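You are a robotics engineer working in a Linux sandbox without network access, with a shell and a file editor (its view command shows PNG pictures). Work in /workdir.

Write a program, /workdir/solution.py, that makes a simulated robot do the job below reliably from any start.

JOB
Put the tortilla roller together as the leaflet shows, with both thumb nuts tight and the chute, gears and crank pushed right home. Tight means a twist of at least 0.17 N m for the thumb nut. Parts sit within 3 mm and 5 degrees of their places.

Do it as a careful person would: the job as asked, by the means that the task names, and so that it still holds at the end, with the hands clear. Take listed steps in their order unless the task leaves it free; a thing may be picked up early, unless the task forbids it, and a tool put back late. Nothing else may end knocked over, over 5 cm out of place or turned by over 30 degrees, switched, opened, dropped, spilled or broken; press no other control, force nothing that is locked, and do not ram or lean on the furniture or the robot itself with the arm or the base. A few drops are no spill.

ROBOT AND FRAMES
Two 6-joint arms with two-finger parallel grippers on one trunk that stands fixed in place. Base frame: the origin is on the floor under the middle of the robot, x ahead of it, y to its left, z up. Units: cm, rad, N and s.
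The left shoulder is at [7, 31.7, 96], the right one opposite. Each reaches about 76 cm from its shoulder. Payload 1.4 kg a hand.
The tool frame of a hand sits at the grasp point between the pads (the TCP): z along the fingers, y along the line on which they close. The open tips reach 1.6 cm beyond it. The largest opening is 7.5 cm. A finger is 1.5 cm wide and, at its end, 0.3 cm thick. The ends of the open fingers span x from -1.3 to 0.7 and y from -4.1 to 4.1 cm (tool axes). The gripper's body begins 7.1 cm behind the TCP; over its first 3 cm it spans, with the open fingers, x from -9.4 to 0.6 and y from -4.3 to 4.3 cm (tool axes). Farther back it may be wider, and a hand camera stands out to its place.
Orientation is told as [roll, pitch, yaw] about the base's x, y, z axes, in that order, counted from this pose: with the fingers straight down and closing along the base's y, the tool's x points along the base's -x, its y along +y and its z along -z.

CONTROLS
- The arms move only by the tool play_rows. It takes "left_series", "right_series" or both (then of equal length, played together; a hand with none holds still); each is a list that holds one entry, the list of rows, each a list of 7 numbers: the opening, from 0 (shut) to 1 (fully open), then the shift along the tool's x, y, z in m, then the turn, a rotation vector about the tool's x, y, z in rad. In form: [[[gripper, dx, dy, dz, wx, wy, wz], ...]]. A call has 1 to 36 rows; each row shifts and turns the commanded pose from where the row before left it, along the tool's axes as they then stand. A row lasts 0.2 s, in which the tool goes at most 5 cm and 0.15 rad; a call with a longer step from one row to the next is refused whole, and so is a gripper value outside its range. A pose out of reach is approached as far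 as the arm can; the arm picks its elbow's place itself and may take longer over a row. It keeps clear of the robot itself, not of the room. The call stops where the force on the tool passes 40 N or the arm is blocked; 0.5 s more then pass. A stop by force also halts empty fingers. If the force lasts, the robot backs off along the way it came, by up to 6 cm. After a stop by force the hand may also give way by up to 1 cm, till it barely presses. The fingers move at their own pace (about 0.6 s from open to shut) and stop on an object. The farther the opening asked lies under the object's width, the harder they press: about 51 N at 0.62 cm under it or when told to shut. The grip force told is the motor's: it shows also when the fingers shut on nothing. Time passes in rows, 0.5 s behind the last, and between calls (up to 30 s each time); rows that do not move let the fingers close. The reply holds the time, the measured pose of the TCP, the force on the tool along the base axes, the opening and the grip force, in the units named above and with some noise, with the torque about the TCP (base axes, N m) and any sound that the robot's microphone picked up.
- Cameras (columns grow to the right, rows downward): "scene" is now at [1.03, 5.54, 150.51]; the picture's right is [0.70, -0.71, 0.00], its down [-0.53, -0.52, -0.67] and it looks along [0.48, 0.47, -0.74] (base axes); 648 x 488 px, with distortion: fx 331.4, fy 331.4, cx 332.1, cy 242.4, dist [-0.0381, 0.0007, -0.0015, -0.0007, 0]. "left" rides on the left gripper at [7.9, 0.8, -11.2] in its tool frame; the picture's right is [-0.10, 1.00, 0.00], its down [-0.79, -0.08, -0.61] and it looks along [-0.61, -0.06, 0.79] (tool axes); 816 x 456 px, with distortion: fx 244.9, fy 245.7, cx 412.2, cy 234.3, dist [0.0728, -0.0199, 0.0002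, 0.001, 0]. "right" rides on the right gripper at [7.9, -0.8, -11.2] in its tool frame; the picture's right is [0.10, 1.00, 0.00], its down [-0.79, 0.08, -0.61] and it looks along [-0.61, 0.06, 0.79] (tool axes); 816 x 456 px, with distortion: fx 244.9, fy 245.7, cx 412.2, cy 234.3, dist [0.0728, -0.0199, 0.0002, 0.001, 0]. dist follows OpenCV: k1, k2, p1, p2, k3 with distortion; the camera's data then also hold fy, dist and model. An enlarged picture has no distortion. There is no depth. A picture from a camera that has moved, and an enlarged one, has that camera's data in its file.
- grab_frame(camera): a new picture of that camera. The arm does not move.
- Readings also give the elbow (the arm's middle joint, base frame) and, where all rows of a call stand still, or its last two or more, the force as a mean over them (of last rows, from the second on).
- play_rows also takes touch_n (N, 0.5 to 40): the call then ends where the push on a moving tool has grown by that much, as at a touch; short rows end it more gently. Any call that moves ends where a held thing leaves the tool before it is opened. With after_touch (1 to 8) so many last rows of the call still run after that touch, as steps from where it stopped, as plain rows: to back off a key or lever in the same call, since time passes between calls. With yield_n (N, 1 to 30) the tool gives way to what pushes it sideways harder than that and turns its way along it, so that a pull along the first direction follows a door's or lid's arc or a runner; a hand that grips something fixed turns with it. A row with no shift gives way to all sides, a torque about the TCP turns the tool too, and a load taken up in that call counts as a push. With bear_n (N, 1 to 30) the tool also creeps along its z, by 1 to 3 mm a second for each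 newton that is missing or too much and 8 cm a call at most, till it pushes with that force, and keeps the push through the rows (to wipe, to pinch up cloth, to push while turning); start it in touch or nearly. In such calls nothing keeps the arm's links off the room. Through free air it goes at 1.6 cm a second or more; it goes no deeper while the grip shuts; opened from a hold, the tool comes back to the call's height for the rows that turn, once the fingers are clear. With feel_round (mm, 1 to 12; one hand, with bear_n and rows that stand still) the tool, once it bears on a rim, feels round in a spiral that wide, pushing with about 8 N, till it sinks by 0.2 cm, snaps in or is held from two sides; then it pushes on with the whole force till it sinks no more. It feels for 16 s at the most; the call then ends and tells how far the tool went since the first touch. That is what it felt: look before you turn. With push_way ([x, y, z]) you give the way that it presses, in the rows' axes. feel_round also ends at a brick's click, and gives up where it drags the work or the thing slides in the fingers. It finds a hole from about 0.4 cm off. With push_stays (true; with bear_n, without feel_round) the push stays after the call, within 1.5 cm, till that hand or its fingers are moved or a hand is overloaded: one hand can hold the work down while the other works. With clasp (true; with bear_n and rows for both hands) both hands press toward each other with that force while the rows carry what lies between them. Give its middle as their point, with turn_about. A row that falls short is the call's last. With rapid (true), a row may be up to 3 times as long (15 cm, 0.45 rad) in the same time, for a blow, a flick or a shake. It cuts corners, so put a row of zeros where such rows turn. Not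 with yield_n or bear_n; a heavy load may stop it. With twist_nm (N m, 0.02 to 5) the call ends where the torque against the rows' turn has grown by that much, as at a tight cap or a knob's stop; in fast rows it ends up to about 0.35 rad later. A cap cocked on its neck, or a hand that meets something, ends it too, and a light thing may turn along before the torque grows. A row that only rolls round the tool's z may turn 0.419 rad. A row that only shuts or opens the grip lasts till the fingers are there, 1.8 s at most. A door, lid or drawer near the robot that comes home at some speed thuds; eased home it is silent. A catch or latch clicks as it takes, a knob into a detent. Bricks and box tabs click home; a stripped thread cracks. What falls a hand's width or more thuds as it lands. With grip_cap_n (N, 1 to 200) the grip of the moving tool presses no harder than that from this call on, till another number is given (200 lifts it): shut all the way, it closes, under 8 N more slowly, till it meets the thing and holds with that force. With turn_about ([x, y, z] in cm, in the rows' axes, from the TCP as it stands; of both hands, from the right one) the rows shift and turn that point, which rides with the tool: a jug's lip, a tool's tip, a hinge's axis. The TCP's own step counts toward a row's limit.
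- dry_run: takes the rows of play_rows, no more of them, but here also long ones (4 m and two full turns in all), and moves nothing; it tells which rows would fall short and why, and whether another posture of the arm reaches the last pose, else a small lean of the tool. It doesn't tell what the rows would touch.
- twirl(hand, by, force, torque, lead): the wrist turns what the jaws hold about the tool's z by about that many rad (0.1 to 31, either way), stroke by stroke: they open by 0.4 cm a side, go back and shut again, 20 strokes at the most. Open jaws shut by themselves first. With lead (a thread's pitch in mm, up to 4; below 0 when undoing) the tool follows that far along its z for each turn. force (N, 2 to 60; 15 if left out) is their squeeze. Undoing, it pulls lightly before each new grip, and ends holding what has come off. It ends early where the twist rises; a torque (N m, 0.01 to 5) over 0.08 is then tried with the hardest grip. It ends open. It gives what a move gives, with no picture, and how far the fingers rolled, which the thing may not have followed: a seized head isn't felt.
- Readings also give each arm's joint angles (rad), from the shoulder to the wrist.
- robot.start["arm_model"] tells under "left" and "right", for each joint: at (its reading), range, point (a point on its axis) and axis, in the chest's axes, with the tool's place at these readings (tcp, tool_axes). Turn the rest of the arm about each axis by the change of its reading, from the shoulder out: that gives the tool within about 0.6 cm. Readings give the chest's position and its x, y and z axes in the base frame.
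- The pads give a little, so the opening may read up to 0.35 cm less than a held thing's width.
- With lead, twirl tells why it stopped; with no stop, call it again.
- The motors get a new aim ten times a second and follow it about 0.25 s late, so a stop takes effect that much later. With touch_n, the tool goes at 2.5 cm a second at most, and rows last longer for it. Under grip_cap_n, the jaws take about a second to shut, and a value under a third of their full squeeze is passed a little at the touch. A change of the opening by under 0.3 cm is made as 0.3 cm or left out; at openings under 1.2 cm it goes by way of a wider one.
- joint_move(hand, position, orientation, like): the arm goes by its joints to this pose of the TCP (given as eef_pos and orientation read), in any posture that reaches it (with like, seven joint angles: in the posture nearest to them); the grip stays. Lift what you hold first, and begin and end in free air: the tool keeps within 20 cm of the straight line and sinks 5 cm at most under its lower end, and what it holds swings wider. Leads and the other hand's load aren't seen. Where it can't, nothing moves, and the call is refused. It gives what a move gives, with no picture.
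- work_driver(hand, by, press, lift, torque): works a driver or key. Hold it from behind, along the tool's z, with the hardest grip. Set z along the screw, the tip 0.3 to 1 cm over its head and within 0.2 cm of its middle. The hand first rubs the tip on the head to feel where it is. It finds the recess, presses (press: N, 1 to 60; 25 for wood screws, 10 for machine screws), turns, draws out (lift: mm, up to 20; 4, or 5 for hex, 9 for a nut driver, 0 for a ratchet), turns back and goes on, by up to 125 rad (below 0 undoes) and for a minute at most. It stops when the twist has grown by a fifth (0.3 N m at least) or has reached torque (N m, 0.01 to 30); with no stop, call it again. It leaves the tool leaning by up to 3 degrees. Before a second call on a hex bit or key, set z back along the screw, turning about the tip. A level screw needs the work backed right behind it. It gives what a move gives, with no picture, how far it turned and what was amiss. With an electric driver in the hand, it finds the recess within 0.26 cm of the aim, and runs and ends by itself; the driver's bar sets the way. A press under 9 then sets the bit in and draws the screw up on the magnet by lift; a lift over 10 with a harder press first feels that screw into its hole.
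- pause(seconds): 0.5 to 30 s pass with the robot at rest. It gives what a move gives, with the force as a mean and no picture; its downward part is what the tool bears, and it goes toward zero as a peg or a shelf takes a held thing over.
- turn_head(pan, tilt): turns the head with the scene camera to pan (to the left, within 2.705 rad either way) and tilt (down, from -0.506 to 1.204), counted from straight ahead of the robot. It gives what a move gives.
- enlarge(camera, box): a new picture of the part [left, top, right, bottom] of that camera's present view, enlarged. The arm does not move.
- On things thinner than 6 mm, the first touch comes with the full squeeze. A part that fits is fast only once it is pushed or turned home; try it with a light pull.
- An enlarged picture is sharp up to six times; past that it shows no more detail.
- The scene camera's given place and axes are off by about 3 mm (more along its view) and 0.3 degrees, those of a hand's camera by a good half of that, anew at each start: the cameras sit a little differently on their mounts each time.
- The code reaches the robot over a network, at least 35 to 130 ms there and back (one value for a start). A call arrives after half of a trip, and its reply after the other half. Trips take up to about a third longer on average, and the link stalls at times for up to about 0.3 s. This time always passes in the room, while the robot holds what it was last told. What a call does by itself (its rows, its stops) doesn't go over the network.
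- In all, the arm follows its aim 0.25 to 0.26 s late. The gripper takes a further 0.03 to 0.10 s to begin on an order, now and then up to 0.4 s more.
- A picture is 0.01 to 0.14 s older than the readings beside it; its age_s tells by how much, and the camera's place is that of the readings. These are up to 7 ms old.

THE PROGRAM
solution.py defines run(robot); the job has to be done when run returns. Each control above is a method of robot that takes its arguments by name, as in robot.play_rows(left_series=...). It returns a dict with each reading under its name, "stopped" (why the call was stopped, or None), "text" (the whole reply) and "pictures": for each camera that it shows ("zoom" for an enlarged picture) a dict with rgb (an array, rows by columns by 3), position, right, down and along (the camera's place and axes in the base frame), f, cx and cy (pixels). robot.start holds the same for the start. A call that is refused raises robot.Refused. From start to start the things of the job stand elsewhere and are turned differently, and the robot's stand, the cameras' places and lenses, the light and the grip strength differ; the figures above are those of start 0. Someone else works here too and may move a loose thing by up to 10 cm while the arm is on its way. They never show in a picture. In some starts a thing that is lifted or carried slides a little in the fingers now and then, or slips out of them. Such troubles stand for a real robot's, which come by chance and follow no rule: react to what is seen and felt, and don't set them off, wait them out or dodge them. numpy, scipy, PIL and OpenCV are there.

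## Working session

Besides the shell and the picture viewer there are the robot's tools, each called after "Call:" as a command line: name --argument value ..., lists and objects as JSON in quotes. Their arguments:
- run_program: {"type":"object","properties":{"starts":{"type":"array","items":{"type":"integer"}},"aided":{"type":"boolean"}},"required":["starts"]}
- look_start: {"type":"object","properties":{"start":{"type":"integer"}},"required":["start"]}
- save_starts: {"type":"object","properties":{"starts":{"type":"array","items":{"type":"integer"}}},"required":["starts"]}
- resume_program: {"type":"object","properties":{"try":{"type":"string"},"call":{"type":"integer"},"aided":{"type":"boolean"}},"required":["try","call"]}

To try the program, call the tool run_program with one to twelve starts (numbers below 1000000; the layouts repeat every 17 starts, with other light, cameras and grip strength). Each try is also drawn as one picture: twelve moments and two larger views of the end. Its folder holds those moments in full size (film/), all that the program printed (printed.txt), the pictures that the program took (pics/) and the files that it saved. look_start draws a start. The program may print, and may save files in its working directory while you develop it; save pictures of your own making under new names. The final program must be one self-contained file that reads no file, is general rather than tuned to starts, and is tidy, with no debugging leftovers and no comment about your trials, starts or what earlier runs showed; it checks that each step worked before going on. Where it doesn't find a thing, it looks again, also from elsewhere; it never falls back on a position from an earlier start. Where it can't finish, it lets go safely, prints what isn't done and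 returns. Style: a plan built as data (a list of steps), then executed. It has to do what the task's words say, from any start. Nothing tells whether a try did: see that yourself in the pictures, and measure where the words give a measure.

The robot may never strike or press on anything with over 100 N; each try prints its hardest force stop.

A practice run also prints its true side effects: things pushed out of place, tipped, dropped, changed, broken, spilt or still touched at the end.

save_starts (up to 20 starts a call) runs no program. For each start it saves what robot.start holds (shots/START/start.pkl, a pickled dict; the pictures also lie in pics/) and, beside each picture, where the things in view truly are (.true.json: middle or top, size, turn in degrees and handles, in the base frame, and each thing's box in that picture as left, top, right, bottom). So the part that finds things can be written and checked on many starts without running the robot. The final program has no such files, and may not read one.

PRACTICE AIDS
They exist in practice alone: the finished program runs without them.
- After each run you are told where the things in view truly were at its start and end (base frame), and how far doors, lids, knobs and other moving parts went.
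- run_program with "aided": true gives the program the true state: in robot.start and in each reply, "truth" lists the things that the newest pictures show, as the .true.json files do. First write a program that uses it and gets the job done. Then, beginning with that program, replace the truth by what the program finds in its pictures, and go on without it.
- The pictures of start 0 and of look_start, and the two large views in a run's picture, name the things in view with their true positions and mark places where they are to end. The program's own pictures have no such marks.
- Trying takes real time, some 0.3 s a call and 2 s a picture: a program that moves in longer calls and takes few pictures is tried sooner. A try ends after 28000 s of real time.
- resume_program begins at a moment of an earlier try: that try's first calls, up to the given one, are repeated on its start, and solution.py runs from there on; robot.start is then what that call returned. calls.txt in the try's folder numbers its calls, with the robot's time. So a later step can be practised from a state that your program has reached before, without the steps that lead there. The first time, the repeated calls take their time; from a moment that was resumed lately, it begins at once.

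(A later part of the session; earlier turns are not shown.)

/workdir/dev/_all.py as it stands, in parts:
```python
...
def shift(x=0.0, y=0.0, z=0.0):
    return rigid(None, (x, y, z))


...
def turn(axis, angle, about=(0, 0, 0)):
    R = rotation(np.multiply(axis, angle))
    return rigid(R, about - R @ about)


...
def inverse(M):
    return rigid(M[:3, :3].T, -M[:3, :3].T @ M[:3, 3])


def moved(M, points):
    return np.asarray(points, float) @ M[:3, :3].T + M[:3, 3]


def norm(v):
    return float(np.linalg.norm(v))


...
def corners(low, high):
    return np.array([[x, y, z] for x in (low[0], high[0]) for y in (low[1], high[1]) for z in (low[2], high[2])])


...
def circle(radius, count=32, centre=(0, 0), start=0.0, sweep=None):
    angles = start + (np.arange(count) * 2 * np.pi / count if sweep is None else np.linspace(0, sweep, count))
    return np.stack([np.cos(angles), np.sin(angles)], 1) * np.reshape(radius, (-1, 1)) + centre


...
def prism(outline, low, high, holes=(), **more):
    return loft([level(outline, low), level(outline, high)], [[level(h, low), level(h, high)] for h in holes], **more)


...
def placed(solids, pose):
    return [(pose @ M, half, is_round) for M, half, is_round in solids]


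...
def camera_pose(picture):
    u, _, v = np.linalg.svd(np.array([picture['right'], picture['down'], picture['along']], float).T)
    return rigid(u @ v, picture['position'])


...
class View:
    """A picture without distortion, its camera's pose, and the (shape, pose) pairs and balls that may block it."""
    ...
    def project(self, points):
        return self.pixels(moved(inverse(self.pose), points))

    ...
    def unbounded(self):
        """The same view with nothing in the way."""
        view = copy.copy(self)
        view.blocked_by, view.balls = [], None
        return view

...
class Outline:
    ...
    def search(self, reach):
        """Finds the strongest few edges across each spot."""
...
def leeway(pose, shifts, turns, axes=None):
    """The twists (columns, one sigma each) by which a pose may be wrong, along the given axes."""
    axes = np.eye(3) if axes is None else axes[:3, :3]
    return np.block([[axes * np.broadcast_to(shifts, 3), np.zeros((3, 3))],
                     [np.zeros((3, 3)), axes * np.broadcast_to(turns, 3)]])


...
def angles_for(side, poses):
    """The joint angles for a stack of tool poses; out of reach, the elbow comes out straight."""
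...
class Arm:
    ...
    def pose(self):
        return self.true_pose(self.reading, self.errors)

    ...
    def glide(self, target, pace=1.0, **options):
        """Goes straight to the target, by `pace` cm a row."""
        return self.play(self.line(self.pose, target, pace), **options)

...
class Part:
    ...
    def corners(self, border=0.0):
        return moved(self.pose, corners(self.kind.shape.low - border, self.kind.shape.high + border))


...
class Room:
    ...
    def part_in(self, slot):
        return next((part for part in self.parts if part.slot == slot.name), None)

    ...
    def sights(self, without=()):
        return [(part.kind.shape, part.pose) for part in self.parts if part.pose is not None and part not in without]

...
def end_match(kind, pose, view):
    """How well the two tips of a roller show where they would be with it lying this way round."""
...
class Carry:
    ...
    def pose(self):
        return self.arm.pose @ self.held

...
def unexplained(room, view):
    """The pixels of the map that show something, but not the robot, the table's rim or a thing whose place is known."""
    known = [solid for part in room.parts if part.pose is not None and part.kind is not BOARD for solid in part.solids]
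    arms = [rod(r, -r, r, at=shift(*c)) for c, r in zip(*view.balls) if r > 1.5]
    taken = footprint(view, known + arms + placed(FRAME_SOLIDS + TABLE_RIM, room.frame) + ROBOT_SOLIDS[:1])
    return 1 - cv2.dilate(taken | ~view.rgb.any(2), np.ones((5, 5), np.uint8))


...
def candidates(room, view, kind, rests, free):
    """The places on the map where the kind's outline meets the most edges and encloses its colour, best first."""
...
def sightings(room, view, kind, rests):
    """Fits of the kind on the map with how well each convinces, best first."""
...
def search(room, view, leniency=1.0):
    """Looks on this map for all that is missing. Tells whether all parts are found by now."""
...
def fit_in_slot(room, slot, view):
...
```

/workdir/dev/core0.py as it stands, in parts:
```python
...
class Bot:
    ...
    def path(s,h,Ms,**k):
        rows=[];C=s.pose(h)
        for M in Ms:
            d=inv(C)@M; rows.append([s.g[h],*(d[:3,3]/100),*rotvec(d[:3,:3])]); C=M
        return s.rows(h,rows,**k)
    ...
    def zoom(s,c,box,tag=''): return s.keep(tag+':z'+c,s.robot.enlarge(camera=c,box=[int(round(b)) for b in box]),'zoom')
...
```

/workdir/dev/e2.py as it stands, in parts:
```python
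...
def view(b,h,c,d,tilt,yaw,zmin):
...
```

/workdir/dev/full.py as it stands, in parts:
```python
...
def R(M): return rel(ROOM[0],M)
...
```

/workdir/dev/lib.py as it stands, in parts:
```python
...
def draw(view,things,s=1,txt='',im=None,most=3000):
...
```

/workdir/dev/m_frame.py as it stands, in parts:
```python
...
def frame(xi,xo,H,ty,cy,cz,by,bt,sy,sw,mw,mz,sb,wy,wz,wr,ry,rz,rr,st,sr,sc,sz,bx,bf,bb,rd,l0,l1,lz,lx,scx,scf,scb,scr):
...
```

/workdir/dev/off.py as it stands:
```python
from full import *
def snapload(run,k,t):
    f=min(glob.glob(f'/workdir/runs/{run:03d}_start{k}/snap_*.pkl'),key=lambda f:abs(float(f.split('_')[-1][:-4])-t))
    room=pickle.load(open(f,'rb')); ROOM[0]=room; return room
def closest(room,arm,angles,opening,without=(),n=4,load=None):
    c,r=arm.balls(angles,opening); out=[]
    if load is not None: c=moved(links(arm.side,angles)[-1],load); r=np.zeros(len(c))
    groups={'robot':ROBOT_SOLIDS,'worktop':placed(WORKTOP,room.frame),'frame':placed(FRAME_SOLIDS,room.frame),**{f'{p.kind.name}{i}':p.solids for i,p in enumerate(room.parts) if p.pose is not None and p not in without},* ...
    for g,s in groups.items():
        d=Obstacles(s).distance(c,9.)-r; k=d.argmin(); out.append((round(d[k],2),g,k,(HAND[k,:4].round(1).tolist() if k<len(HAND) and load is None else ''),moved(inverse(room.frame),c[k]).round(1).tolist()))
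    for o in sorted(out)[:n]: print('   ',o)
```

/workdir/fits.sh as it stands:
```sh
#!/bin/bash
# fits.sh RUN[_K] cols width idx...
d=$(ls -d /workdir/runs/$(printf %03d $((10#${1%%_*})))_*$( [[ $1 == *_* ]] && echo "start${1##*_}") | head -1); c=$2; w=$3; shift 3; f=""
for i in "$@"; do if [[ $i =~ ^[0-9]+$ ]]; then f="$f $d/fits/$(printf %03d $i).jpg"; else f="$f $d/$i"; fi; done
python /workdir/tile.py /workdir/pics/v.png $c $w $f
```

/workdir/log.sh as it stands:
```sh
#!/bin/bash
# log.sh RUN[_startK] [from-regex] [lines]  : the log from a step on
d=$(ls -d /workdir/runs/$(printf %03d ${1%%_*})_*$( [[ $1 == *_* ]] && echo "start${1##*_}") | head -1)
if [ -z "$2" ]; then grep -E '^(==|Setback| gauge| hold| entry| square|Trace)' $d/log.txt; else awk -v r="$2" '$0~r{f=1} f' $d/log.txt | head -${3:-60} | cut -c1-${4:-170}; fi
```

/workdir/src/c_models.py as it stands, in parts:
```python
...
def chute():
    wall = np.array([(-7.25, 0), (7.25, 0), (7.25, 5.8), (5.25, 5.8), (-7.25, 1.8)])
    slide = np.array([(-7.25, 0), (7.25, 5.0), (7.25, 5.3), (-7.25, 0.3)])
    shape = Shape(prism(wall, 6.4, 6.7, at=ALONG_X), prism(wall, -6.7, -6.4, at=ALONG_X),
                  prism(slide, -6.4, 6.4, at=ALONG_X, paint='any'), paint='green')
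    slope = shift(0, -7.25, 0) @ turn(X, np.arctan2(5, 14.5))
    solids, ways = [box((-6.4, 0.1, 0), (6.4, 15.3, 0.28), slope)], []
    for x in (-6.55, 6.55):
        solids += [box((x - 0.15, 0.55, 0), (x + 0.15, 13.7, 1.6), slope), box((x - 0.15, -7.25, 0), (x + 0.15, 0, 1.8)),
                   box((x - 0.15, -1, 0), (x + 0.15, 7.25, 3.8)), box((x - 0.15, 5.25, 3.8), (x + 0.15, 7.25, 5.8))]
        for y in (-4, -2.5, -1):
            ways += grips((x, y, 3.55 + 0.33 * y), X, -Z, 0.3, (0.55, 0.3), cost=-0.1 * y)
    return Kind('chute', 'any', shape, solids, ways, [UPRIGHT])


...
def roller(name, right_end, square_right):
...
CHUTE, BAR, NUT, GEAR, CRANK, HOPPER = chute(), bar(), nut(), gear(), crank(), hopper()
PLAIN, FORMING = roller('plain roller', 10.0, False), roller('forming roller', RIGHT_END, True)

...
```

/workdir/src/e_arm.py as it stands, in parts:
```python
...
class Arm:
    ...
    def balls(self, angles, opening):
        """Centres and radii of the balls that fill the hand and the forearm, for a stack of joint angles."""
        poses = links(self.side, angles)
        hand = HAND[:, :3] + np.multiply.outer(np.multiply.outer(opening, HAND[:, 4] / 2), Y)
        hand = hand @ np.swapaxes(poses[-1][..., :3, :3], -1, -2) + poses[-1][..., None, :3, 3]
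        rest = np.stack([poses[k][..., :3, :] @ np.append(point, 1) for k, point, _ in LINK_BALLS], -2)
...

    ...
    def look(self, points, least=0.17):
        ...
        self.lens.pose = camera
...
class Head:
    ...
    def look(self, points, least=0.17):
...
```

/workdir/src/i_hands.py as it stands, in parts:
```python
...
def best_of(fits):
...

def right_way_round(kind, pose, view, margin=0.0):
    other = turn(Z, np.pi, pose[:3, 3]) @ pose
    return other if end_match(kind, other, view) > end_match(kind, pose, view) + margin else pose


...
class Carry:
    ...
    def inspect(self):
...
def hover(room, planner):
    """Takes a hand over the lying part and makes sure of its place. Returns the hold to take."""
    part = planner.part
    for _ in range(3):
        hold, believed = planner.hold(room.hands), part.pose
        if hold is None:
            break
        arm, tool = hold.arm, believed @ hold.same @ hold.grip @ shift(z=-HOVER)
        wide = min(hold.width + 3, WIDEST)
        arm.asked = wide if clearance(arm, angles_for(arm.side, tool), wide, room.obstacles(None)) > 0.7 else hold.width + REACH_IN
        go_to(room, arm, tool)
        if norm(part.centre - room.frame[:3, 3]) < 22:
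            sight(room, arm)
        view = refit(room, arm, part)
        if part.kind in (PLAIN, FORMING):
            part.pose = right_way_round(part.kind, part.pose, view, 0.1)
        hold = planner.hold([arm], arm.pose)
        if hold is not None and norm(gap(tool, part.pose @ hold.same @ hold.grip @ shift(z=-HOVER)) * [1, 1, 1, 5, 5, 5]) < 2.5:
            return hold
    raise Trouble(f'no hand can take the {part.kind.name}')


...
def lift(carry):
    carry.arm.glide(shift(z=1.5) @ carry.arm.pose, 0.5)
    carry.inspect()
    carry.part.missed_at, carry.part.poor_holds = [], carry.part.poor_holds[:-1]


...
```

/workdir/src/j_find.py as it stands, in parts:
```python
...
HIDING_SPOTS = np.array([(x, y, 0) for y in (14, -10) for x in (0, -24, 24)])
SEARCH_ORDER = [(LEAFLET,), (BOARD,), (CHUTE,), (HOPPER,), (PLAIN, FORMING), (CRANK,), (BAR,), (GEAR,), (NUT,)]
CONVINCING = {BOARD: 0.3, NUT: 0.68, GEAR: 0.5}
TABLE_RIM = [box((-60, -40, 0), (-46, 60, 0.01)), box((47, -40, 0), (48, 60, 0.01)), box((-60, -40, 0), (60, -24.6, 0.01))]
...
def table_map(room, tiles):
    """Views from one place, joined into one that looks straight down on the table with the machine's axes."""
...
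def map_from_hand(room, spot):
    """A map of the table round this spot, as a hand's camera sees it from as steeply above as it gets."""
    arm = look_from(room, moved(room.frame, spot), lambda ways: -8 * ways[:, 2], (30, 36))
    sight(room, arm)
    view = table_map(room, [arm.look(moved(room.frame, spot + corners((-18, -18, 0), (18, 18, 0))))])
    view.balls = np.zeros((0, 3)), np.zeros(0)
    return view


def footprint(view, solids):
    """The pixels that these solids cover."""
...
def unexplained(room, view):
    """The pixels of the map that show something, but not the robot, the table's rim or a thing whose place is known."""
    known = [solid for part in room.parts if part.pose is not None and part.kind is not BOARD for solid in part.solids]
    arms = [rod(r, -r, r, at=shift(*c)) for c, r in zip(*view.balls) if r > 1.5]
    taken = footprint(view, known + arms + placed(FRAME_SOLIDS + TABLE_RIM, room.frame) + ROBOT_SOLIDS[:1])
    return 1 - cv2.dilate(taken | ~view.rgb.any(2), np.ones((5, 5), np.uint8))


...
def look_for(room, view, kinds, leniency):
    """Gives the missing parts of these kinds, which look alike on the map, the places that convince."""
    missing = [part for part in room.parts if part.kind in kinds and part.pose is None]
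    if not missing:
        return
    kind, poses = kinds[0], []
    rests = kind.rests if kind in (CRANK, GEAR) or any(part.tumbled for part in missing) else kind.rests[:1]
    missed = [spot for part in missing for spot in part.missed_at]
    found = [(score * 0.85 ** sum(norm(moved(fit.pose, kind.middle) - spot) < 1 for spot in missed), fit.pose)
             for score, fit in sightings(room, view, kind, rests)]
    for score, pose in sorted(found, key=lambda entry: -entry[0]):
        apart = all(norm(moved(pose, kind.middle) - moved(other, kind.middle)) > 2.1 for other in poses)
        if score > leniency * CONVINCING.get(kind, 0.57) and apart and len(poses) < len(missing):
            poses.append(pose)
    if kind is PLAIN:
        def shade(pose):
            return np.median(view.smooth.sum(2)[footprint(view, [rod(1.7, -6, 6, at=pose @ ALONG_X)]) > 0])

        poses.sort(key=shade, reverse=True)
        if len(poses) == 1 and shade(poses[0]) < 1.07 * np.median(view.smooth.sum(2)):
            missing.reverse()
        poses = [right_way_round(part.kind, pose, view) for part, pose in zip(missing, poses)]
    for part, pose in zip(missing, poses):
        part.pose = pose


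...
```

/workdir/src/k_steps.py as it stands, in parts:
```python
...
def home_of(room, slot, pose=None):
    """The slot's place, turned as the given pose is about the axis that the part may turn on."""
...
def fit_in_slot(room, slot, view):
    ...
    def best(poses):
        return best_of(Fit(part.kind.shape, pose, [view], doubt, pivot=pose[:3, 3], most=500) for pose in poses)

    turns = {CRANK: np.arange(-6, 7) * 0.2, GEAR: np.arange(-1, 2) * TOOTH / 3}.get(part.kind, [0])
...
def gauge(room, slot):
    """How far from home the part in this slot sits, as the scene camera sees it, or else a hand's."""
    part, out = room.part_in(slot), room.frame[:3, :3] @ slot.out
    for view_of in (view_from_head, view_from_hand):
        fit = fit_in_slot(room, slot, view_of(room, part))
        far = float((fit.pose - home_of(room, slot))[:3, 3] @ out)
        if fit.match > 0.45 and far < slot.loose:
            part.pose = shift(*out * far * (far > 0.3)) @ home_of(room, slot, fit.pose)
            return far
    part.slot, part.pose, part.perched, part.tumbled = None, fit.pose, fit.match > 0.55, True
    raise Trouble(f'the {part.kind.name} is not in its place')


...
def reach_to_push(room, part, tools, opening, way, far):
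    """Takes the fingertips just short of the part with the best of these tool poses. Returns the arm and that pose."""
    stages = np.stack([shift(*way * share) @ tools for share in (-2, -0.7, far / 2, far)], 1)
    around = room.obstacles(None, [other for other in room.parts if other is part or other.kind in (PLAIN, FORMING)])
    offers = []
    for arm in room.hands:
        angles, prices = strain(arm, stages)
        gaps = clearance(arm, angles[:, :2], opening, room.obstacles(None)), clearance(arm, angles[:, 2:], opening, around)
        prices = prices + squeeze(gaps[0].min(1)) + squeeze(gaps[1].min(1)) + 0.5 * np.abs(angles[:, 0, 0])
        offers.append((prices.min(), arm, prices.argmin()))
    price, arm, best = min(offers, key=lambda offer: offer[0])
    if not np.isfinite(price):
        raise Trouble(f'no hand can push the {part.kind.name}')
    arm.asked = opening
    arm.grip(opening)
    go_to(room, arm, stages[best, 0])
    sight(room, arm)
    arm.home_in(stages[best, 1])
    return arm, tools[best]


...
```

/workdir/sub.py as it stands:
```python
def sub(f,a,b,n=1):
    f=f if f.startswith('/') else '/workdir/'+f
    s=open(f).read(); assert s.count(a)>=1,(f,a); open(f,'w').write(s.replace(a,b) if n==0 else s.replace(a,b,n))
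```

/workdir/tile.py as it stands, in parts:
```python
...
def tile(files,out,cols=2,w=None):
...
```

View /workdir/pics/v.png

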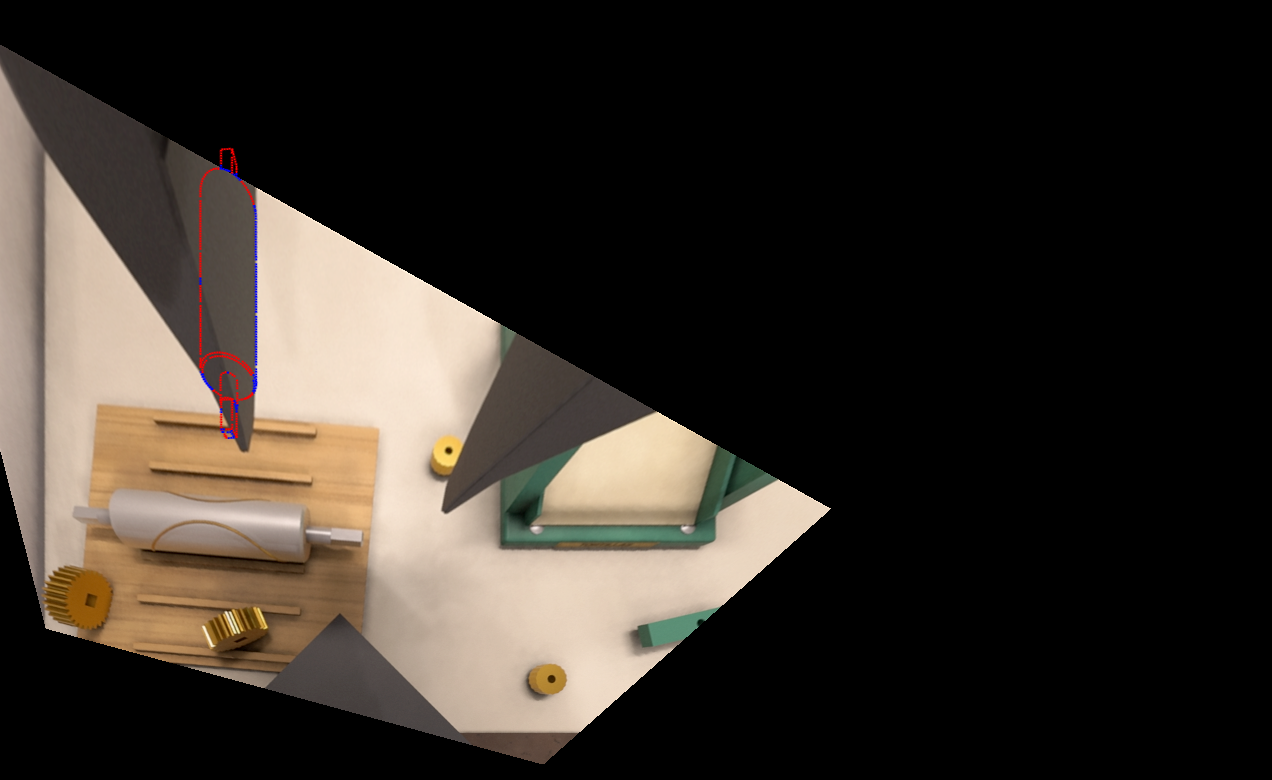

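```bash
cd /workdir; python - <<'E'
from sub import sub
sub('src/j_find.py','''    view = table_map(room, [arm.look(moved(room.frame, spot + corners((-18, -18, 0), (18, 18, 0))))])
    view.balls = np.zeros((0, 3)), np.zeros(0)
    return view
''','''    tile = arm.look(moved(room.frame, spot + corners((-18, -18, 0), (18, 18, 0))))
    centres, radii = arm.balls(arm.angles, arm.opening)
    tile.rgb = tile.rgb * (1 - blots(tile, centres[radii < 2], radii[radii < 2] + 0.25))[..., None]
    return table_map(room, [tile])


def blots(view, centres, radii):
    """The pixels that these balls cover."""
    mask, depths = np.zeros(view.size[::-1], np.uint8), moved(inverse(view.pose), centres)[:, 2]
    for pixel, radius, depth in zip(view.project(centres), radii, depths):
        if depth > 2 * radius:
            cv2.circle(mask, np.int32(pixel), int(1.1 * view.focal[0] * radius / depth), 1, -1)
    return mask
''')
sub('src/j_find.py','''    arms = [rod(r, -r, r, at=shift(*c)) for c, r in zip(*view.balls) if r > 1.5]
    taken = footprint(view, known + arms + placed(FRAME_SOLIDS + TABLE_RIM, room.frame) + ROBOT_SOLIDS[:1])
    return 1 - cv2.dilate(taken | ~view.rgb.any(2), np.ones((5, 5), np.uint8))
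''','''    taken = footprint(view, known + placed(FRAME_SOLIDS + TABLE_RIM, room.frame) + ROBOT_SOLIDS[:1])
    if view.balls is not None:
        taken |= blots(view, *view.balls)
    return 1 - cv2.dilate(taken | cv2.dilate(np.uint8(~view.rgb.any(2)), np.ones((11, 11), np.uint8)), np.ones((5, 5), np.uint8))
''')
E
sed -n 1,155p src/e_arm.py
```

```text
# ---------------------------------------------------------------- the arms

SIDES = {'left': 1, 'right': -1}
WIDEST = 7.5
UPPER_ARM, FOREARM, FOREARM_BEND, WRIST_LINK = 26.405, 25.22, 0.2397, 7.4
WRIST_TO_TCP = np.array([4.44, 0, 16.62])
JOINT_AXES = (2, 1, 1, 1, 0, 2)
JOINT_STEPS = ((2, 0, 0), (0, 0, UPPER_ARM), (-FOREARM * np.sin(FOREARM_BEND), 0, FOREARM * np.cos(FOREARM_BEND)),
               (0, 0, WRIST_LINK), (0, 0, 0), WRIST_TO_TCP)
LOWEST = np.array([-2.5, -1.536, FOREARM_BEND + 0.2, -1.536, -1.536, -2.059])
HIGHEST = np.array([2.5, 2.059, 3.054, 1.536, 1.536, 2.059])
JOINT_LEVERS = np.array([45, 45, 35, 22, 17, 12])
LINK_BALLS = ([(2, (0, 0, 0), 5.5), (3, (0, 0, 0), 5.2), (4, (0, 0, 0), 4.0), (4, (-5.5, 0, 0), 4.6)]
              + [(2, np.multiply(JOINT_STEPS[2], share), 4.8) for share in (0.25, 0.5, 0.75)])
LINK_RADII = np.array([ball[2] for ball in LINK_BALLS])


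def links(side, angles):
    """The poses of the six links and of the tool, for a stack of joint angles."""
    angles = np.asarray(angles, float)
    M, poses = shift(6, 30 * side, 96), []
    for k, axis in enumerate(JOINT_AXES):
        a, b = (axis + 1) % 3, (axis + 2) % 3
        joint = np.tile(np.eye(4), angles.shape[:-1] + (1, 1))
        joint[..., a, a] = joint[..., b, b] = np.cos(angles[..., k])
        joint[..., b, a], joint[..., a, b] = np.sin(angles[..., k]), -np.sin(angles[..., k])
        poses.append(M @ joint)
        M = poses[-1] @ shift(*JOINT_STEPS[k])
    return poses + [M]


def angles_for(side, poses):
    """The joint angles for a stack of tool poses; out of reach, the elbow comes out straight."""
    R = poses[..., :3, :3]
    wrist = poses[..., :3, 3] - R @ WRIST_TO_TCP - [6, 30 * side, 96]
    swing = np.arctan2(wrist[..., 1], wrist[..., 0])
    cos, sin = np.cos(swing)[..., None], np.sin(swing)[..., None]
    outward, across = cos * R[..., 0, :] + sin * R[..., 1, :], cos * R[..., 1, :] - sin * R[..., 0, :]
    pitch = np.arctan2(outward[..., 2], R[..., 2, 2]) % (2 * np.pi)
    reach = np.hypot(wrist[..., 0], wrist[..., 1]) - 2 - WRIST_LINK * np.sin(pitch)
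    height = wrist[..., 2] - WRIST_LINK * np.cos(pitch)
    fold = np.arccos(np.clip((reach ** 2 + height ** 2 - UPPER_ARM ** 2 - FOREARM ** 2) / (2 * UPPER_ARM * FOREARM), -1, 1))
    shoulder = np.arctan2(reach, height) - np.arctan2(FOREARM * np.sin(fold), UPPER_ARM + FOREARM * np.cos(fold))
    return np.stack([swing, shoulder, fold + FOREARM_BEND, pitch - shoulder - fold - FOREARM_BEND,
                     np.arcsin(np.clip(-across[..., 2], -1, 1)), np.arctan2(across[..., 0], across[..., 1])], -1)


def eased(count):
    """Shares of a way, from its first step to its end, that start and stop gently."""
    pace = np.minimum(np.minimum(np.arange(1, count + 1), np.arange(count, 0, -1)), 3)
    return np.cumsum(pace) / pace.sum()


def zoom_box(view, points, least):
    pixels = view.project(points)
    low, high = np.clip(pixels.min(0), 0, view.size), np.clip(pixels.max(0), 0, view.size)
    half = view.size / 2 * np.clip(((high - low) / view.size).max(), least, 1)
    middle = np.clip((low + high) / 2, half, view.size - half)
    return [int(round(v)) for v in (*(middle - half), *(middle + half))]


class Link:
    """The robot's controls, and its newest readings."""

    def __init__(self, robot):
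        self.robot, self.readings = robot, dict(robot.start)

    def call(self, control, **arguments):
        reply = getattr(self.robot, control)(**arguments)
        self.readings.update(reply)
        return reply


class Arm:
    """One arm, steered by where its hand truly is. The errors of its readings are learnt from its camera's views
    of the frame: those of its stand, of its joints' zeros, their sag, and their play, which moving renews."""

    STAND, ZEROS, SAG, PLAY, WOBBLE = slice(0, 6), slice(6, 12), slice(12, 14), slice(14, 20), slice(20, 26)
    SIZES = np.array([0.3, 0.3, 0.2, 0.003, 0.003, 0.005, 0.015, 0.035, 0.035, 0.035, 0.035, 0.05, 0.008, 0.008]
                     + [0.0015, 0.003, 0.003, 0.004, 0.006, 0.008] + [0.03] * 3 + [0.001] * 3)
    BACKLASH = 0.0021
    TRAIL = np.array([0.0008, 0.0015, 0.0015, 0.003, 0.003, 0.0026])

    def __init__(self, link, name):
        self.link, self.name, self.side = link, name, SIDES[name]
        self.errors, self.spread = np.zeros(len(self.SIZES)), np.diag(self.SIZES ** 2)
        self.lens = View(link.robot.start['pictures'][name])
        self.mount = inverse(self.reading) @ self.lens.pose
        self.asked, self.lag, self.ways = self.opening, 0.0, np.zeros(6)
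        self.home = self.angles

    def told(self, what):
        return self.link.readings[f'{self.name}_{what}']

    @property
    def reading(self):
        return rigid(Rotation.from_euler('xyz', self.told('orientation')).as_matrix() * [-1, 1, -1], self.told('eef_pos'))

    @property
    def opening(self):
        return self.told('opening')

    @property
    def force(self):
        return np.array(self.told('wrist_force'), float)

    @property
    def pose(self):
        return self.true_pose(self.reading, self.errors)

    @property
    def angles(self):
        return angles_for(self.side, self.pose)

    def true_pose(self, reading, errors):
        angles = angles_for(self.side, reading)
        upper, lower = np.sin(angles[1]), np.sin(angles[1] + angles[2] - FOREARM_BEND)
        angles = angles + errors[self.ZEROS] + errors[self.PLAY]
        angles[:3] += [self.lag, *errors[self.SAG] * [upper + lower - 1.5, lower - 1]]
        return nudge(errors[self.STAND], (50, 0, TABLE)) @ links(self.side, angles)[-1] @ nudge(errors[self.WOBBLE])

    def reading_for(self, pose):
        reading = pose
        for _ in range(4):
            reading = reading @ inverse(self.true_pose(reading, self.errors)) @ pose
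        return reading

    def slack(self, angles):
        """How far the joints stay from their limits."""
        read = angles - self.errors[self.ZEROS]
        return np.minimum(read - LOWEST, HIGHEST - read).min(-1)

    def balls(self, angles, opening):
        """Centres and radii of the balls that fill the hand and the forearm, for a stack of joint angles."""
        poses = links(self.side, angles)
        hand = HAND[:, :3] + np.multiply.outer(np.multiply.outer(opening, HAND[:, 4] / 2), Y)
        hand = hand @ np.swapaxes(poses[-1][..., :3, :3], -1, -2) + poses[-1][..., None, :3, 3]
        rest = np.stack([poses[k][..., :3, :] @ np.append(point, 1) for k, point, _ in LINK_BALLS], -2)
        return np.concatenate([hand, rest], -2), np.concatenate([HAND[:, 3], LINK_RADII])

    def silhouette(self, angles, opening):
        """The same balls with those of the upper arm, for one set of joint angles."""
        centres, radii = self.balls(angles, opening)
        upper_arm = np.linspace(*(M[:3, 3] for M in links(self.side, angles)[1:3]), 6)
        return np.vstack([centres, upper_arm]), np.append(radii, np.full(6, 5.0))

    def solids(self):
        centres, radii = self.balls(self.angles, self.opening)
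        hand = [box((-9.5, -6.5, -15), (0.7, 6.5, FINGER_END), self.pose), box((0, -2.5, -14.5), (10.5, 2.5, -10), self.pose)]
        return hand + [rod(r, -r, r, at=shift(*c)) for c, r in zip(centres[len(HAND):], radii[len(HAND):])]

    # ---- seeing
```

```bash
cd /workdir/dev; cat > t_map.py <<'E'
from off import *
import json
room=snapload(45,0,376)
def load(f):
    p=json.load(open(f)); p['rgb']=cv2.imread(f[:-5]+'.png')[:,:,::-1]; return p
D='/workdir/runs/045_start0/pics/'
v=View(load(D+'225_zoom.json')); f=Fit(FRAME,room.frame,[v],leeway(room.frame,1.5,.06),most=1200); print(f.match)
C=room.frame@inverse(f.pose)
v=View(load(D+'226_zoom.json')); v.pose=C@v.pose
arm=room.arms[0]; c,r=arm.balls(angles_for(1,v.pose@inverse(arm.mount)),7.5)
v.rgb=v.rgb*(1-blots(v,c[r<2],r[r<2]+.25))[...,None]
m=table_map(room,[v])
for kind in (PLAIN,FORMING):
    S=sightings(room,m,kind,kind.rests)
    for s,f in S[:3]: print(kind.name,round(s,2),round(f.match,2),R(f.pose))
cv2.imwrite('/workdir/pics/v.png',draw(m.unbounded(),[(FORMING.shape,S[0][1].pose)],most=500))
print([(round(s,3),R(p)) for s,p in candidates(room,m,FORMING,FORMING.rests,unexplained(room,m))[:4]])
E
python t_map.py; cat > t_ends.py <<'E'
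from off import *
import json,re
lib.end_match=lib.end_match.__closure__[2].cell_contents if False else lib.end_match
def load(f):
    p=json.load(open(f)); p['rgb']=cv2.imread(f[:-5]+'.png')[:,:,::-1]; return p
import io,contextlib
for d in sorted(glob.glob('/workdir/runs/04[0-5]_start*')):
    if not os.path.exists(d+'/log.txt'): continue
    L=open(d+'/log.txt').read().split('\n')
    for i,l in enumerate(L):
        if l.startswith((' gauge rear 0',' gauge front 0',' gauge rear -',' gauge front -')):
            m=re.search(r'call (\d+), t=(\d+)',L[i+1])
            if not m: continue
            run,k=os.path.basename(d).split('_start'); room=snapload(int(run),int(k),int(m[2]))
            part=room.part_in(REAR if 'rear' in l else FRONT)
            calls=open(d+'/calls.txt').read().split('\n')[:int(m[1])]
            # pictures: try the scene zooms and take the last one that shows the roller seated
            best=None
            fs=sorted(glob.glob(d+'/pics/*zoom.json')); n=sum('enlarge' in c for c in calls)
            off=sum('enlarge' in c for c in open(d+'/calls.txt'))-len(fs)
            p=load(fs[n-1-off]); v=View(p,room.head.correction@camera_pose(p)); v.blocked_by=room.sights([part])+[(FRAME,room.frame)]
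            with contextlib.redirect_stdout(io.StringIO()):
                fit=fit_in_slot(room,REAR if 'rear' in l else FRONT,v)
                a,b=end_match(part.kind,fit.pose,v),end_match(part.kind,fit.pose@turn(Z,np.pi),v)
            print(os.path.basename(d),l,f'm={fit.match:.2f} right {a:.2f} flipped {b:.2f}',flush=True)
E
python t_ends.py
```

```text
   fit#1 frame m=0.39 w=0.32 n=956 d=[ 0.53  1.05 -0.35] [1.3 0.9 1.6] 0.4s
0.3882834388859385
plain roller 0.68 0.72 [-30.75  -9.16   2.81] [-2.8  0.6 -4.8]
plain roller 0.67 0.73 [-30.74  -9.16   2.81] [-3.8  0.6 -4.8]
plain roller 0.67 0.74 [-30.74  -9.16   2.81] [-0.8  0.4 -4.8]
forming roller 0.75 0.78 [-30.76  -9.15   2.81] [-3.7  0.4 -4.8]
forming roller 0.7 0.77 [-30.76  -9.15   2.81] [-3.3  0.4 -4.8]
forming roller 0.69 0.77 [-30.76  -9.15   2.81] [-4.5  0.5 -4.8]
[(np.float32(0.118), '[-31.01  -9.58   2.  ] [0.  0.  0.6]'), (np.float32(0.11), '[-12.84  -9.87   2.  ] [ 0.   0.  -3.3]'), (np.float32(0.109), '[-25.75  -8.4    2.  ] [ 0.   0.  -7.3]'), (np.float32(0.108), '[-25.74  -8.39   2.  ] [  0.    0.  -11.2]')]
040_start2  gauge rear -0.03 m=0.74 right 0.48 flipped 0.01
040_start2  gauge front 0.21 m=0.66 right 0.48 flipped 0.02
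040_start7  gauge rear 0.04 m=0.83 right 0.69 flipped 0.00
040_start7  gauge front 0.15 m=0.66 right 0.60 flipped 0.03
042_start13  gauge rear 0.03 m=0.00 right 0.00 flipped 0.00
042_start13  gauge front 0.22 m=0.41 right 0.27 flipped 0.04
042_start3  gauge rear 0.05 m=0.00 right 0.00 flipped 0.00
042_start3  gauge front 0.18 m=0.55 right 0.46 flipped 0.11
042_start9  gauge rear 0.21 m=0.82 right 0.44 flipped 0.04
042_start9  gauge front 0.16 m=0.72 right 0.52 flipped 0.01
045_start0  gauge rear 0.08 m=0.76 right 0.02 flipped 0.60
045_start11  gauge rear 0.10 m=0.63 right 0.22 flipped 0.04
045_start11  gauge front 0.05 m=0.29 right 0.09 flipped 0.08
045_start12  gauge rear 0.09 m=0.79 right 0.63 flipped 0.03
045_start12  gauge front 0.05 m=0.83 right 0.64 flipped 0.03
045_start3  gauge rear 0.10 m=0.79 right 0.69 flipped 0.01
045_start3  gauge front 0.22 m=0.74 right 0.45 flipped 0.05
045_start6  gauge rear 0.05 m=0.83 right 0.68 flipped 0.01
045_start6  gauge front 0.18 m=0.73 right 0.47 flipped 0.04
045_start9  gauge rear 0.08 m=0.76 right 0.64 flipped 0.01
045_start9  gauge front 0.27 m=0.73 right 0.54 flipped 0.02
```

View /workdir/pics/v.png

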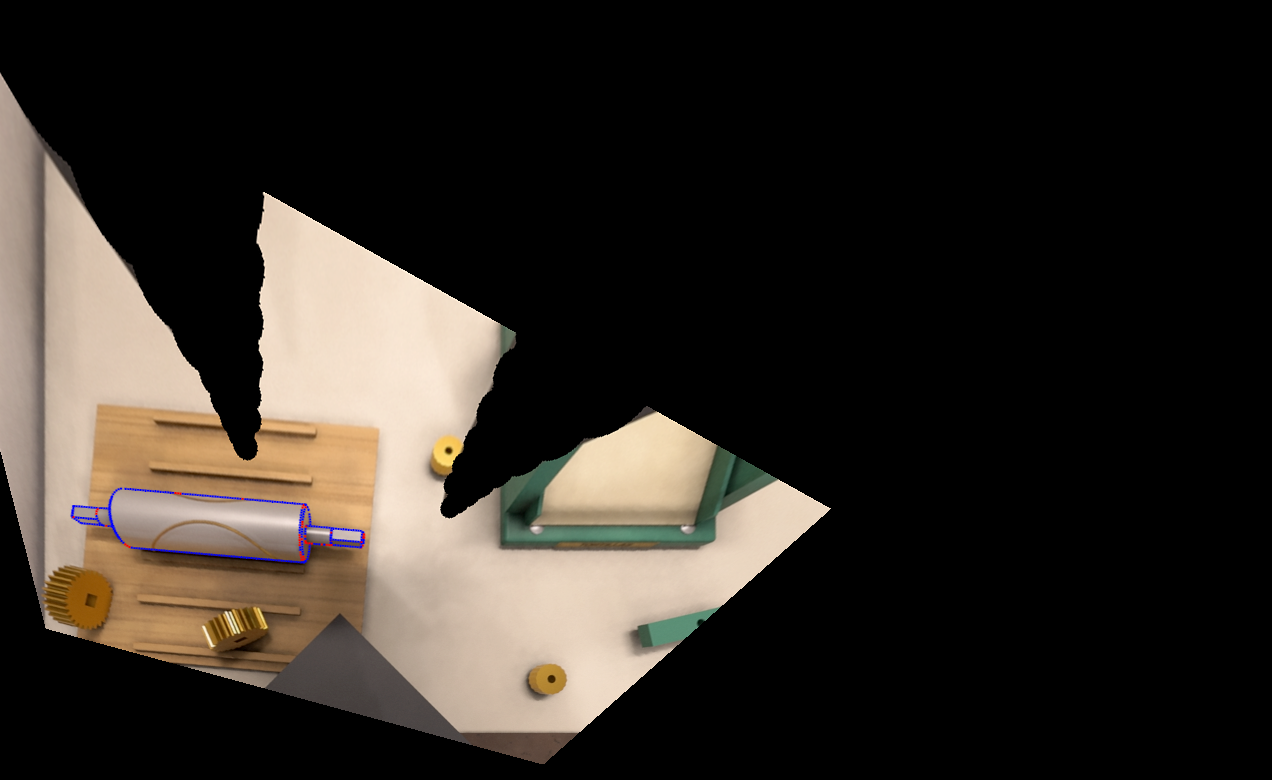

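```bash
cd /workdir; python - <<'E'
from sub import sub
sub('src/j_find.py',"    kind, poses = kinds[0], []\n","    kind, poses = missing[0].kind, []\n")
sub('src/j_find.py',"    if kind is PLAIN:\n        def shade","    if kind in ROLLERS:\n        def shade")
sub('src/j_find.py',"(HOPPER,), (PLAIN, FORMING), (CRANK,)","(HOPPER,), ROLLERS, (CRANK,)")
sub('src/j_find.py',"poses = [right_way_round(part.kind, pose, view) for part, pose in zip(missing, poses)]","poses = [right_way_round(part.kind, pose, view, 0) for part, pose in zip(missing, poses)]")
sub('src/c_models.py',"PLAIN, FORMING = roller(","PLAIN, FORMING = ROLLERS = roller(")
sub('src/i_hands.py','''def right_way_round(kind, pose, view, margin=0.0):
    other = turn(Z, np.pi, pose[:3, 3]) @ pose
    return other if end_match(kind, other, view) > end_match(kind, pose, view) + margin else pose
''','''def right_way_round(kind, pose, view, trust=1.0):
    """The roller's pose, turned end for end if its tips speak against it; the more it is trusted, the plainer they must."""
    other = turn(Z, np.pi, pose[:3, 3]) @ pose
    return other if end_match(kind, other, view) > (1 + 2 * trust) * end_match(kind, pose, view) + 0.15 * trust else pose
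''')
sub('src/i_hands.py','''        if part.kind in (PLAIN, FORMING):
            part.pose = right_way_round(part.kind, part.pose, view, 0.1)''','''        if part.kind in ROLLERS:
            part.pose = right_way_round(part.kind, part.pose, view)''')
sub('src/i_hands.py','''    carry.arm.glide(shift(z=1.5) @ carry.arm.pose, 0.5)
    carry.inspect()
    carry.part.missed_at, carry.part.poor_holds = [], carry.part.poor_holds[:-1]''','''    part = carry.part
    carry.arm.glide(shift(z=3.5 if part.perched else 1.5) @ carry.arm.pose, 0.5)
    part.perched = False
    carry.inspect()
    part.missed_at, part.poor_holds = [], part.poor_holds[:-1]''')
sub('src/k_steps.py',"other.kind in (PLAIN, FORMING)","other.kind in ROLLERS")
sub('src/k_steps.py','''        fit = fit_in_slot(room, slot, view_of(room, part))
        far = float((fit.pose - home_of(room, slot))[:3, 3] @ out)
        if fit.match > 0.45 and far < slot.loose:
            part.pose = shift(*out * far * (far > 0.3)) @ home_of(room, slot, fit.pose)
            return far
    part.slot, part.pose, part.perched, part.tumbled = None, fit.pose, fit.match > 0.55, True
''','''        view = view_of(room, part)
        fit = fit_in_slot(room, slot, view)
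        pose = right_way_round(part.kind, fit.pose, view) if part.kind in ROLLERS else fit.pose
        far = float((pose - home_of(room, slot))[:3, 3] @ out)
        if pose is not fit.pose:
            break
        if fit.match > 0.45 and far < slot.loose:
            part.pose = shift(*out * far * (far > 0.3)) @ home_of(room, slot, pose)
            return far
    part.slot, part.pose, part.perched, part.tumbled = None, pose, fit.match > 0.55, True
''')
sub('src/k_steps.py','''        return best_of(Fit(part.kind.shape, pose, [view], doubt, pivot=pose[:3, 3], most=500) for pose in poses)
''','''        fits = [Fit(part.kind.shape, pose, [view], doubt, pivot=pose[:3, 3], most=500) for pose in poses]
        return max(fits, key=lambda fit: fit.match - 0.012 * norm(fit.state))
''')
sub('src/c_models.py',"prism(slide, -6.4, 6.4, at=ALONG_X, paint='any')","prism(slide, -6.4, 6.4, at=ALONG_X, paint='pale')")
E
./log.sh 45_6 'start a thumb nut on the left stud .call 246' 90 220 | grep -v 'frame m='; grep -n 'gauge base' runs/045_start6/log.txt
```

```text
== start a thumb nut on the left stud (call 246, t=379, real 485)
 hold nut left cost=1.1 w=2.3 p=[  0.3 -18.2   2. ] z=[-0.03  0.5  -0.87] y=[-1.   -0.06 -0.  ]
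   fit#230 nut m=0.85 w=0.84 n=393 d=[ 0.02 -0.05  0.1 ] [ 0.3 -0.4  1.6] 0.1s
   fit#231 nut m=0.85 w=0.84 n=393 d=[ 0.02 -0.05  0.1 ] [ 0.3 -0.4  8.2] 0.0s
   fit#232 nut m=0.85 w=0.84 n=393 d=[ 0.02 -0.05  0.1 ] [ 0.4 -0.4 -5. ] 0.0s
 hold nut left cost=1.5 w=2.3 p=[  0.4 -18.2   2.1] z=[-0.05  0.5  -0.86] y=[-1.   -0.09  0.01]
   fit#233 nut m=0.81 w=0.78 n=422 d=[-0.07  0.   -0.1 ] [ 0.2 -0.1  0.4] 0.1s
   fit#234 nut m=0.81 w=0.78 n=421 d=[-0.07  0.   -0.1 ] [ 0.2 -0.1  7. ] 0.0s
   fit#235 nut m=0.81 w=0.78 n=422 d=[-0.07  0.   -0.1 ] [ 0.3 -0.  -6.1] 0.0s
  grip 2.25
   fit#236 nut m=0.74 w=0.73 n=332 d=[-0.1  -0.   -0.03] [-0.4 -0.  -0.1] 0.1s
 entry final=True cost=0.0 p=[-7.9 -0.5 14.9] z=[ 0.08  0.49 -0.87] y=[-0.99  0.17  0.01]
   call256 left {} p=[44.59, 2.38, 90.07] f=[-1.0, 0.9, -1.2] tq=[-0.03, -0.01, 0.0] o=0.0 g=38.9 stopped in row 8 (left hand): the held thing left the tool; the comman 
Setback at "start a thumb nut on the left stud": the left arm was stopped: stopped in row 8 (left hand): the held thing left the tool; the commanded pose is now the measured one.
== start a thumb nut on the left stud AFTER SETBACK (call 256, t=393, real 501)
  let go [-0.5  -9.31 13.04] [ -1.4  -1.2 -90.6]
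 hold nut left cost=1.5 w=2.3 p=[  5.  -17.9   2.1] z=[-0.23  0.45 -0.86] y=[-0.94 -0.32  0.09]
   fit#240 nut m=0.34 w=0.29 n=317 d=[ 0.44  0.13 -0.95] [1.9 1.  4.1] 0.1s
   fit#241 nut m=0.36 w=0.31 n=307 d=[ 0.41  0.12 -0.95] [-2.9 -0.6  3.5] 0.0s
   fit#242 nut m=0.34 w=0.29 n=294 d=[ 0.61  0.19 -1.06] [ 0.5  0.5 -0.1] 0.0s
   fit#243 nut m=0.32 w=0.30 n=310 d=[ 0.49  0.19 -0.99] [  1.8   0.3 -12.9] 0.1s
   fit#244 nut m=0.32 w=0.26 n=327 d=[ 0.31  0.09 -0.88] [-4.5 -1.2  2.9] 0.1s
   fit#245 nut m=0.33 w=0.28 n=294 d=[ 0.56  0.18 -1.03] [ 0.2  0.3 -0.2] 0.1s
 hold nut left cost=17.7 w=2.3 p=[  4.5 -17.3   2.3] z=[-0.    0.02 -1.  ] y=[-0.35  0.94  0.02]
 hold nut right cost=1.3 w=2.3 p=[  4.8 -17.2   2.5] z=[-0.17 -0.04 -0.99] y=[-0.35  0.94  0.02]
   fit#247 nut m=0.51 w=0.46 n=415 d=[-0.05 -0.07  0.07] [ 0.7 -0.7  0.5] 0.1s
   fit#248 nut m=0.51 w=0.46 n=438 d=[-0.05 -0.07  0.07] [ 2.6 -5.9  0.4] 0.1s
   fit#249 nut m=0.51 w=0.47 n=416 d=[-0.05 -0.07  0.06] [-1.5  5.2  0.5] 0.1s
   fit#250 nut m=0.51 w=0.46 n=415 d=[-0.05 -0.07  0.07] [ 0.7 -0.7  0.4] 0.3s
   fit#251 nut m=0.51 w=0.46 n=437 d=[-0.05 -0.07  0.07] [ 2.7 -6.   0.4] 0.2s
   fit#252 nut m=0.51 w=0.47 n=416 d=[-0.05 -0.07  0.06] [-1.5  5.3  0.5] 0.2s
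 hold nut right cost=1.5 w=2.3 p=[  4.8 -17.3   2.4] z=[-0.18 -0.02 -0.98] y=[-0.36  0.93  0.04]
   fit#253 nut m=0.50 w=0.45 n=460 d=[-0.07  0.09 -0.07] [-0.1  0.6  0.3] 0.1s
   fit#254 nut m=0.50 w=0.45 n=459 d=[-0.07  0.09 -0.07] [ 2.2 -5.4  0.2] 0.0s
   fit#255 nut m=0.50 w=0.45 n=458 d=[-0.07  0.09 -0.07] [-2.3  6.5  0.3] 0.0s
   fit#256 nut m=0.50 w=0.45 n=459 d=[-0.07  0.09 -0.07] [-0.   0.5  0.3] 0.4s
   fit#257 nut m=0.50 w=0.45 n=461 d=[-0.07  0.09 -0.07] [ 2.3 -5.5  0.2] 0.2s
   fit#258 nut m=0.50 w=0.45 n=421 d=[-0.07  0.09 -0.07] [-2.3  6.4  0.3] 0.2s
  grip 2.28
   fit#259 nut m=0.31 w=0.28 n=406 d=[ 0.23 -0.28  0.21] [-4.3 -0.6 -0.5] 0.1s
   fit#260 nut m=0.36 w=0.31 n=434 d=[ 0.19 -0.19  0.42] [-6.7 -0.7 -0.5] 0.0s
   fit#261 nut m=0.35 w=0.29 n=434 d=[ 0.21 -0.24  0.32] [-5.7 -0.3 -0.6] 0.1s
Setback at "start a thumb nut on the left stud": the nut has slipped.
== end (call 288, t=442, real 576)
Traceback (most recent call last):
  File "/workdir/dev/full.py", line 70, in run
    snapshot(room,'end'); free_the_hands(room)
                          ~~~~~~~~~~~~~~^^^^^^
  File "/workdir/dev/_all.py", line 2387, in free_the_hands
    put_down(carry, Planner(room, carry.part).entry(carry, rest_first=True))
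                    ~~~~~~~~~~~~~~~~~~~~~~~~~~~~~~~^^^^^^^^^^^^^^^^^^^^^^^^
  File "/workdir/dev/full.py", line 24, in g
    r=f(*a,**k)
  File "/workdir/dev/_all.py", line 1334, in entry
    raise Trouble(f'the {self.kind.name} can be brought nowhere with this grip')
lib.Trouble: the nut can be brought nowhere with this grip
{'turn_head': 2, 'n_turn_head': 1, 'grab_frame': 1, 'n_grab_frame': 1, 'play_rows': 299, 'n_play_rows': 156, 'enlarge': 131, 'n_enlarge': 130} cpu 90
86: gauge base 5.36
110: gauge base 2.11
133: gauge base 2.11
156: gauge base 2.11
186: gauge base 0.02
```

```bash
cd /workdir; ./fits.sh 45_6 3 600 $(cd runs/045_start6; ls map26*.jpg map27*.jpg 2>/dev/null| tail -1) 240 247 253 259 260; ./log.sh 45_6 'push the chute home' 120 200 | grep -v 'fit#'  | head -20
```

```text
== push the chute home (call 78, t=126, real 199)
  grip 0.0
   call84 left {'touch_n': 15} p=[45.69, 1.7, 79.57] f=[-2.1, -0.6, 4.3] tq=[0.01, 0.1, -0.03] o=0.0 g=36.3 stopped in row 14 (left hand): the force on the tool changed by as muc 
 gauge base 2.11
  grip 0.0
   call93 left {'touch_n': 15} p=[44.87, 1.78, 79.23] f=[-5.9, 0.3, 5.7] tq=[0.04, 0.05, 0.08] o=0.0 g=35.6 stopped in row 4 (left hand): the force on the tool changed by as much 
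 gauge base 2.11
  grip 0.0
   call102 left {'touch_n': 15} p=[44.87, 1.89, 79.16] f=[-3.2, -1.0, 6.7] tq=[0.08, 0.13, 0.0] o=0.0 g=35.4 stopped in row 5 (left hand): the force on the tool changed by as much 
 gauge base 2.11
Setback at "push the chute home": the chute does not go home.
== push the chute home AFTER SETBACK (call 105, t=178, real 241)
   ends 0.04
   ends 0.48
   ends 0.06
   ends 0.53
  grip 0.0
   call118 left {'touch_n': 15} p=[47.68, 1.73, 79.48] f=[-4.0, 0.8, 7.7] tq=[0.05, 0.09, 0.0] o=0.0 g=35.7 stopped in row 10 (left hand): the force on the tool changed by as muc 
 gauge base 0.02
== lay the plain roller in the rear slots (call 121, t=209, real 288)
```

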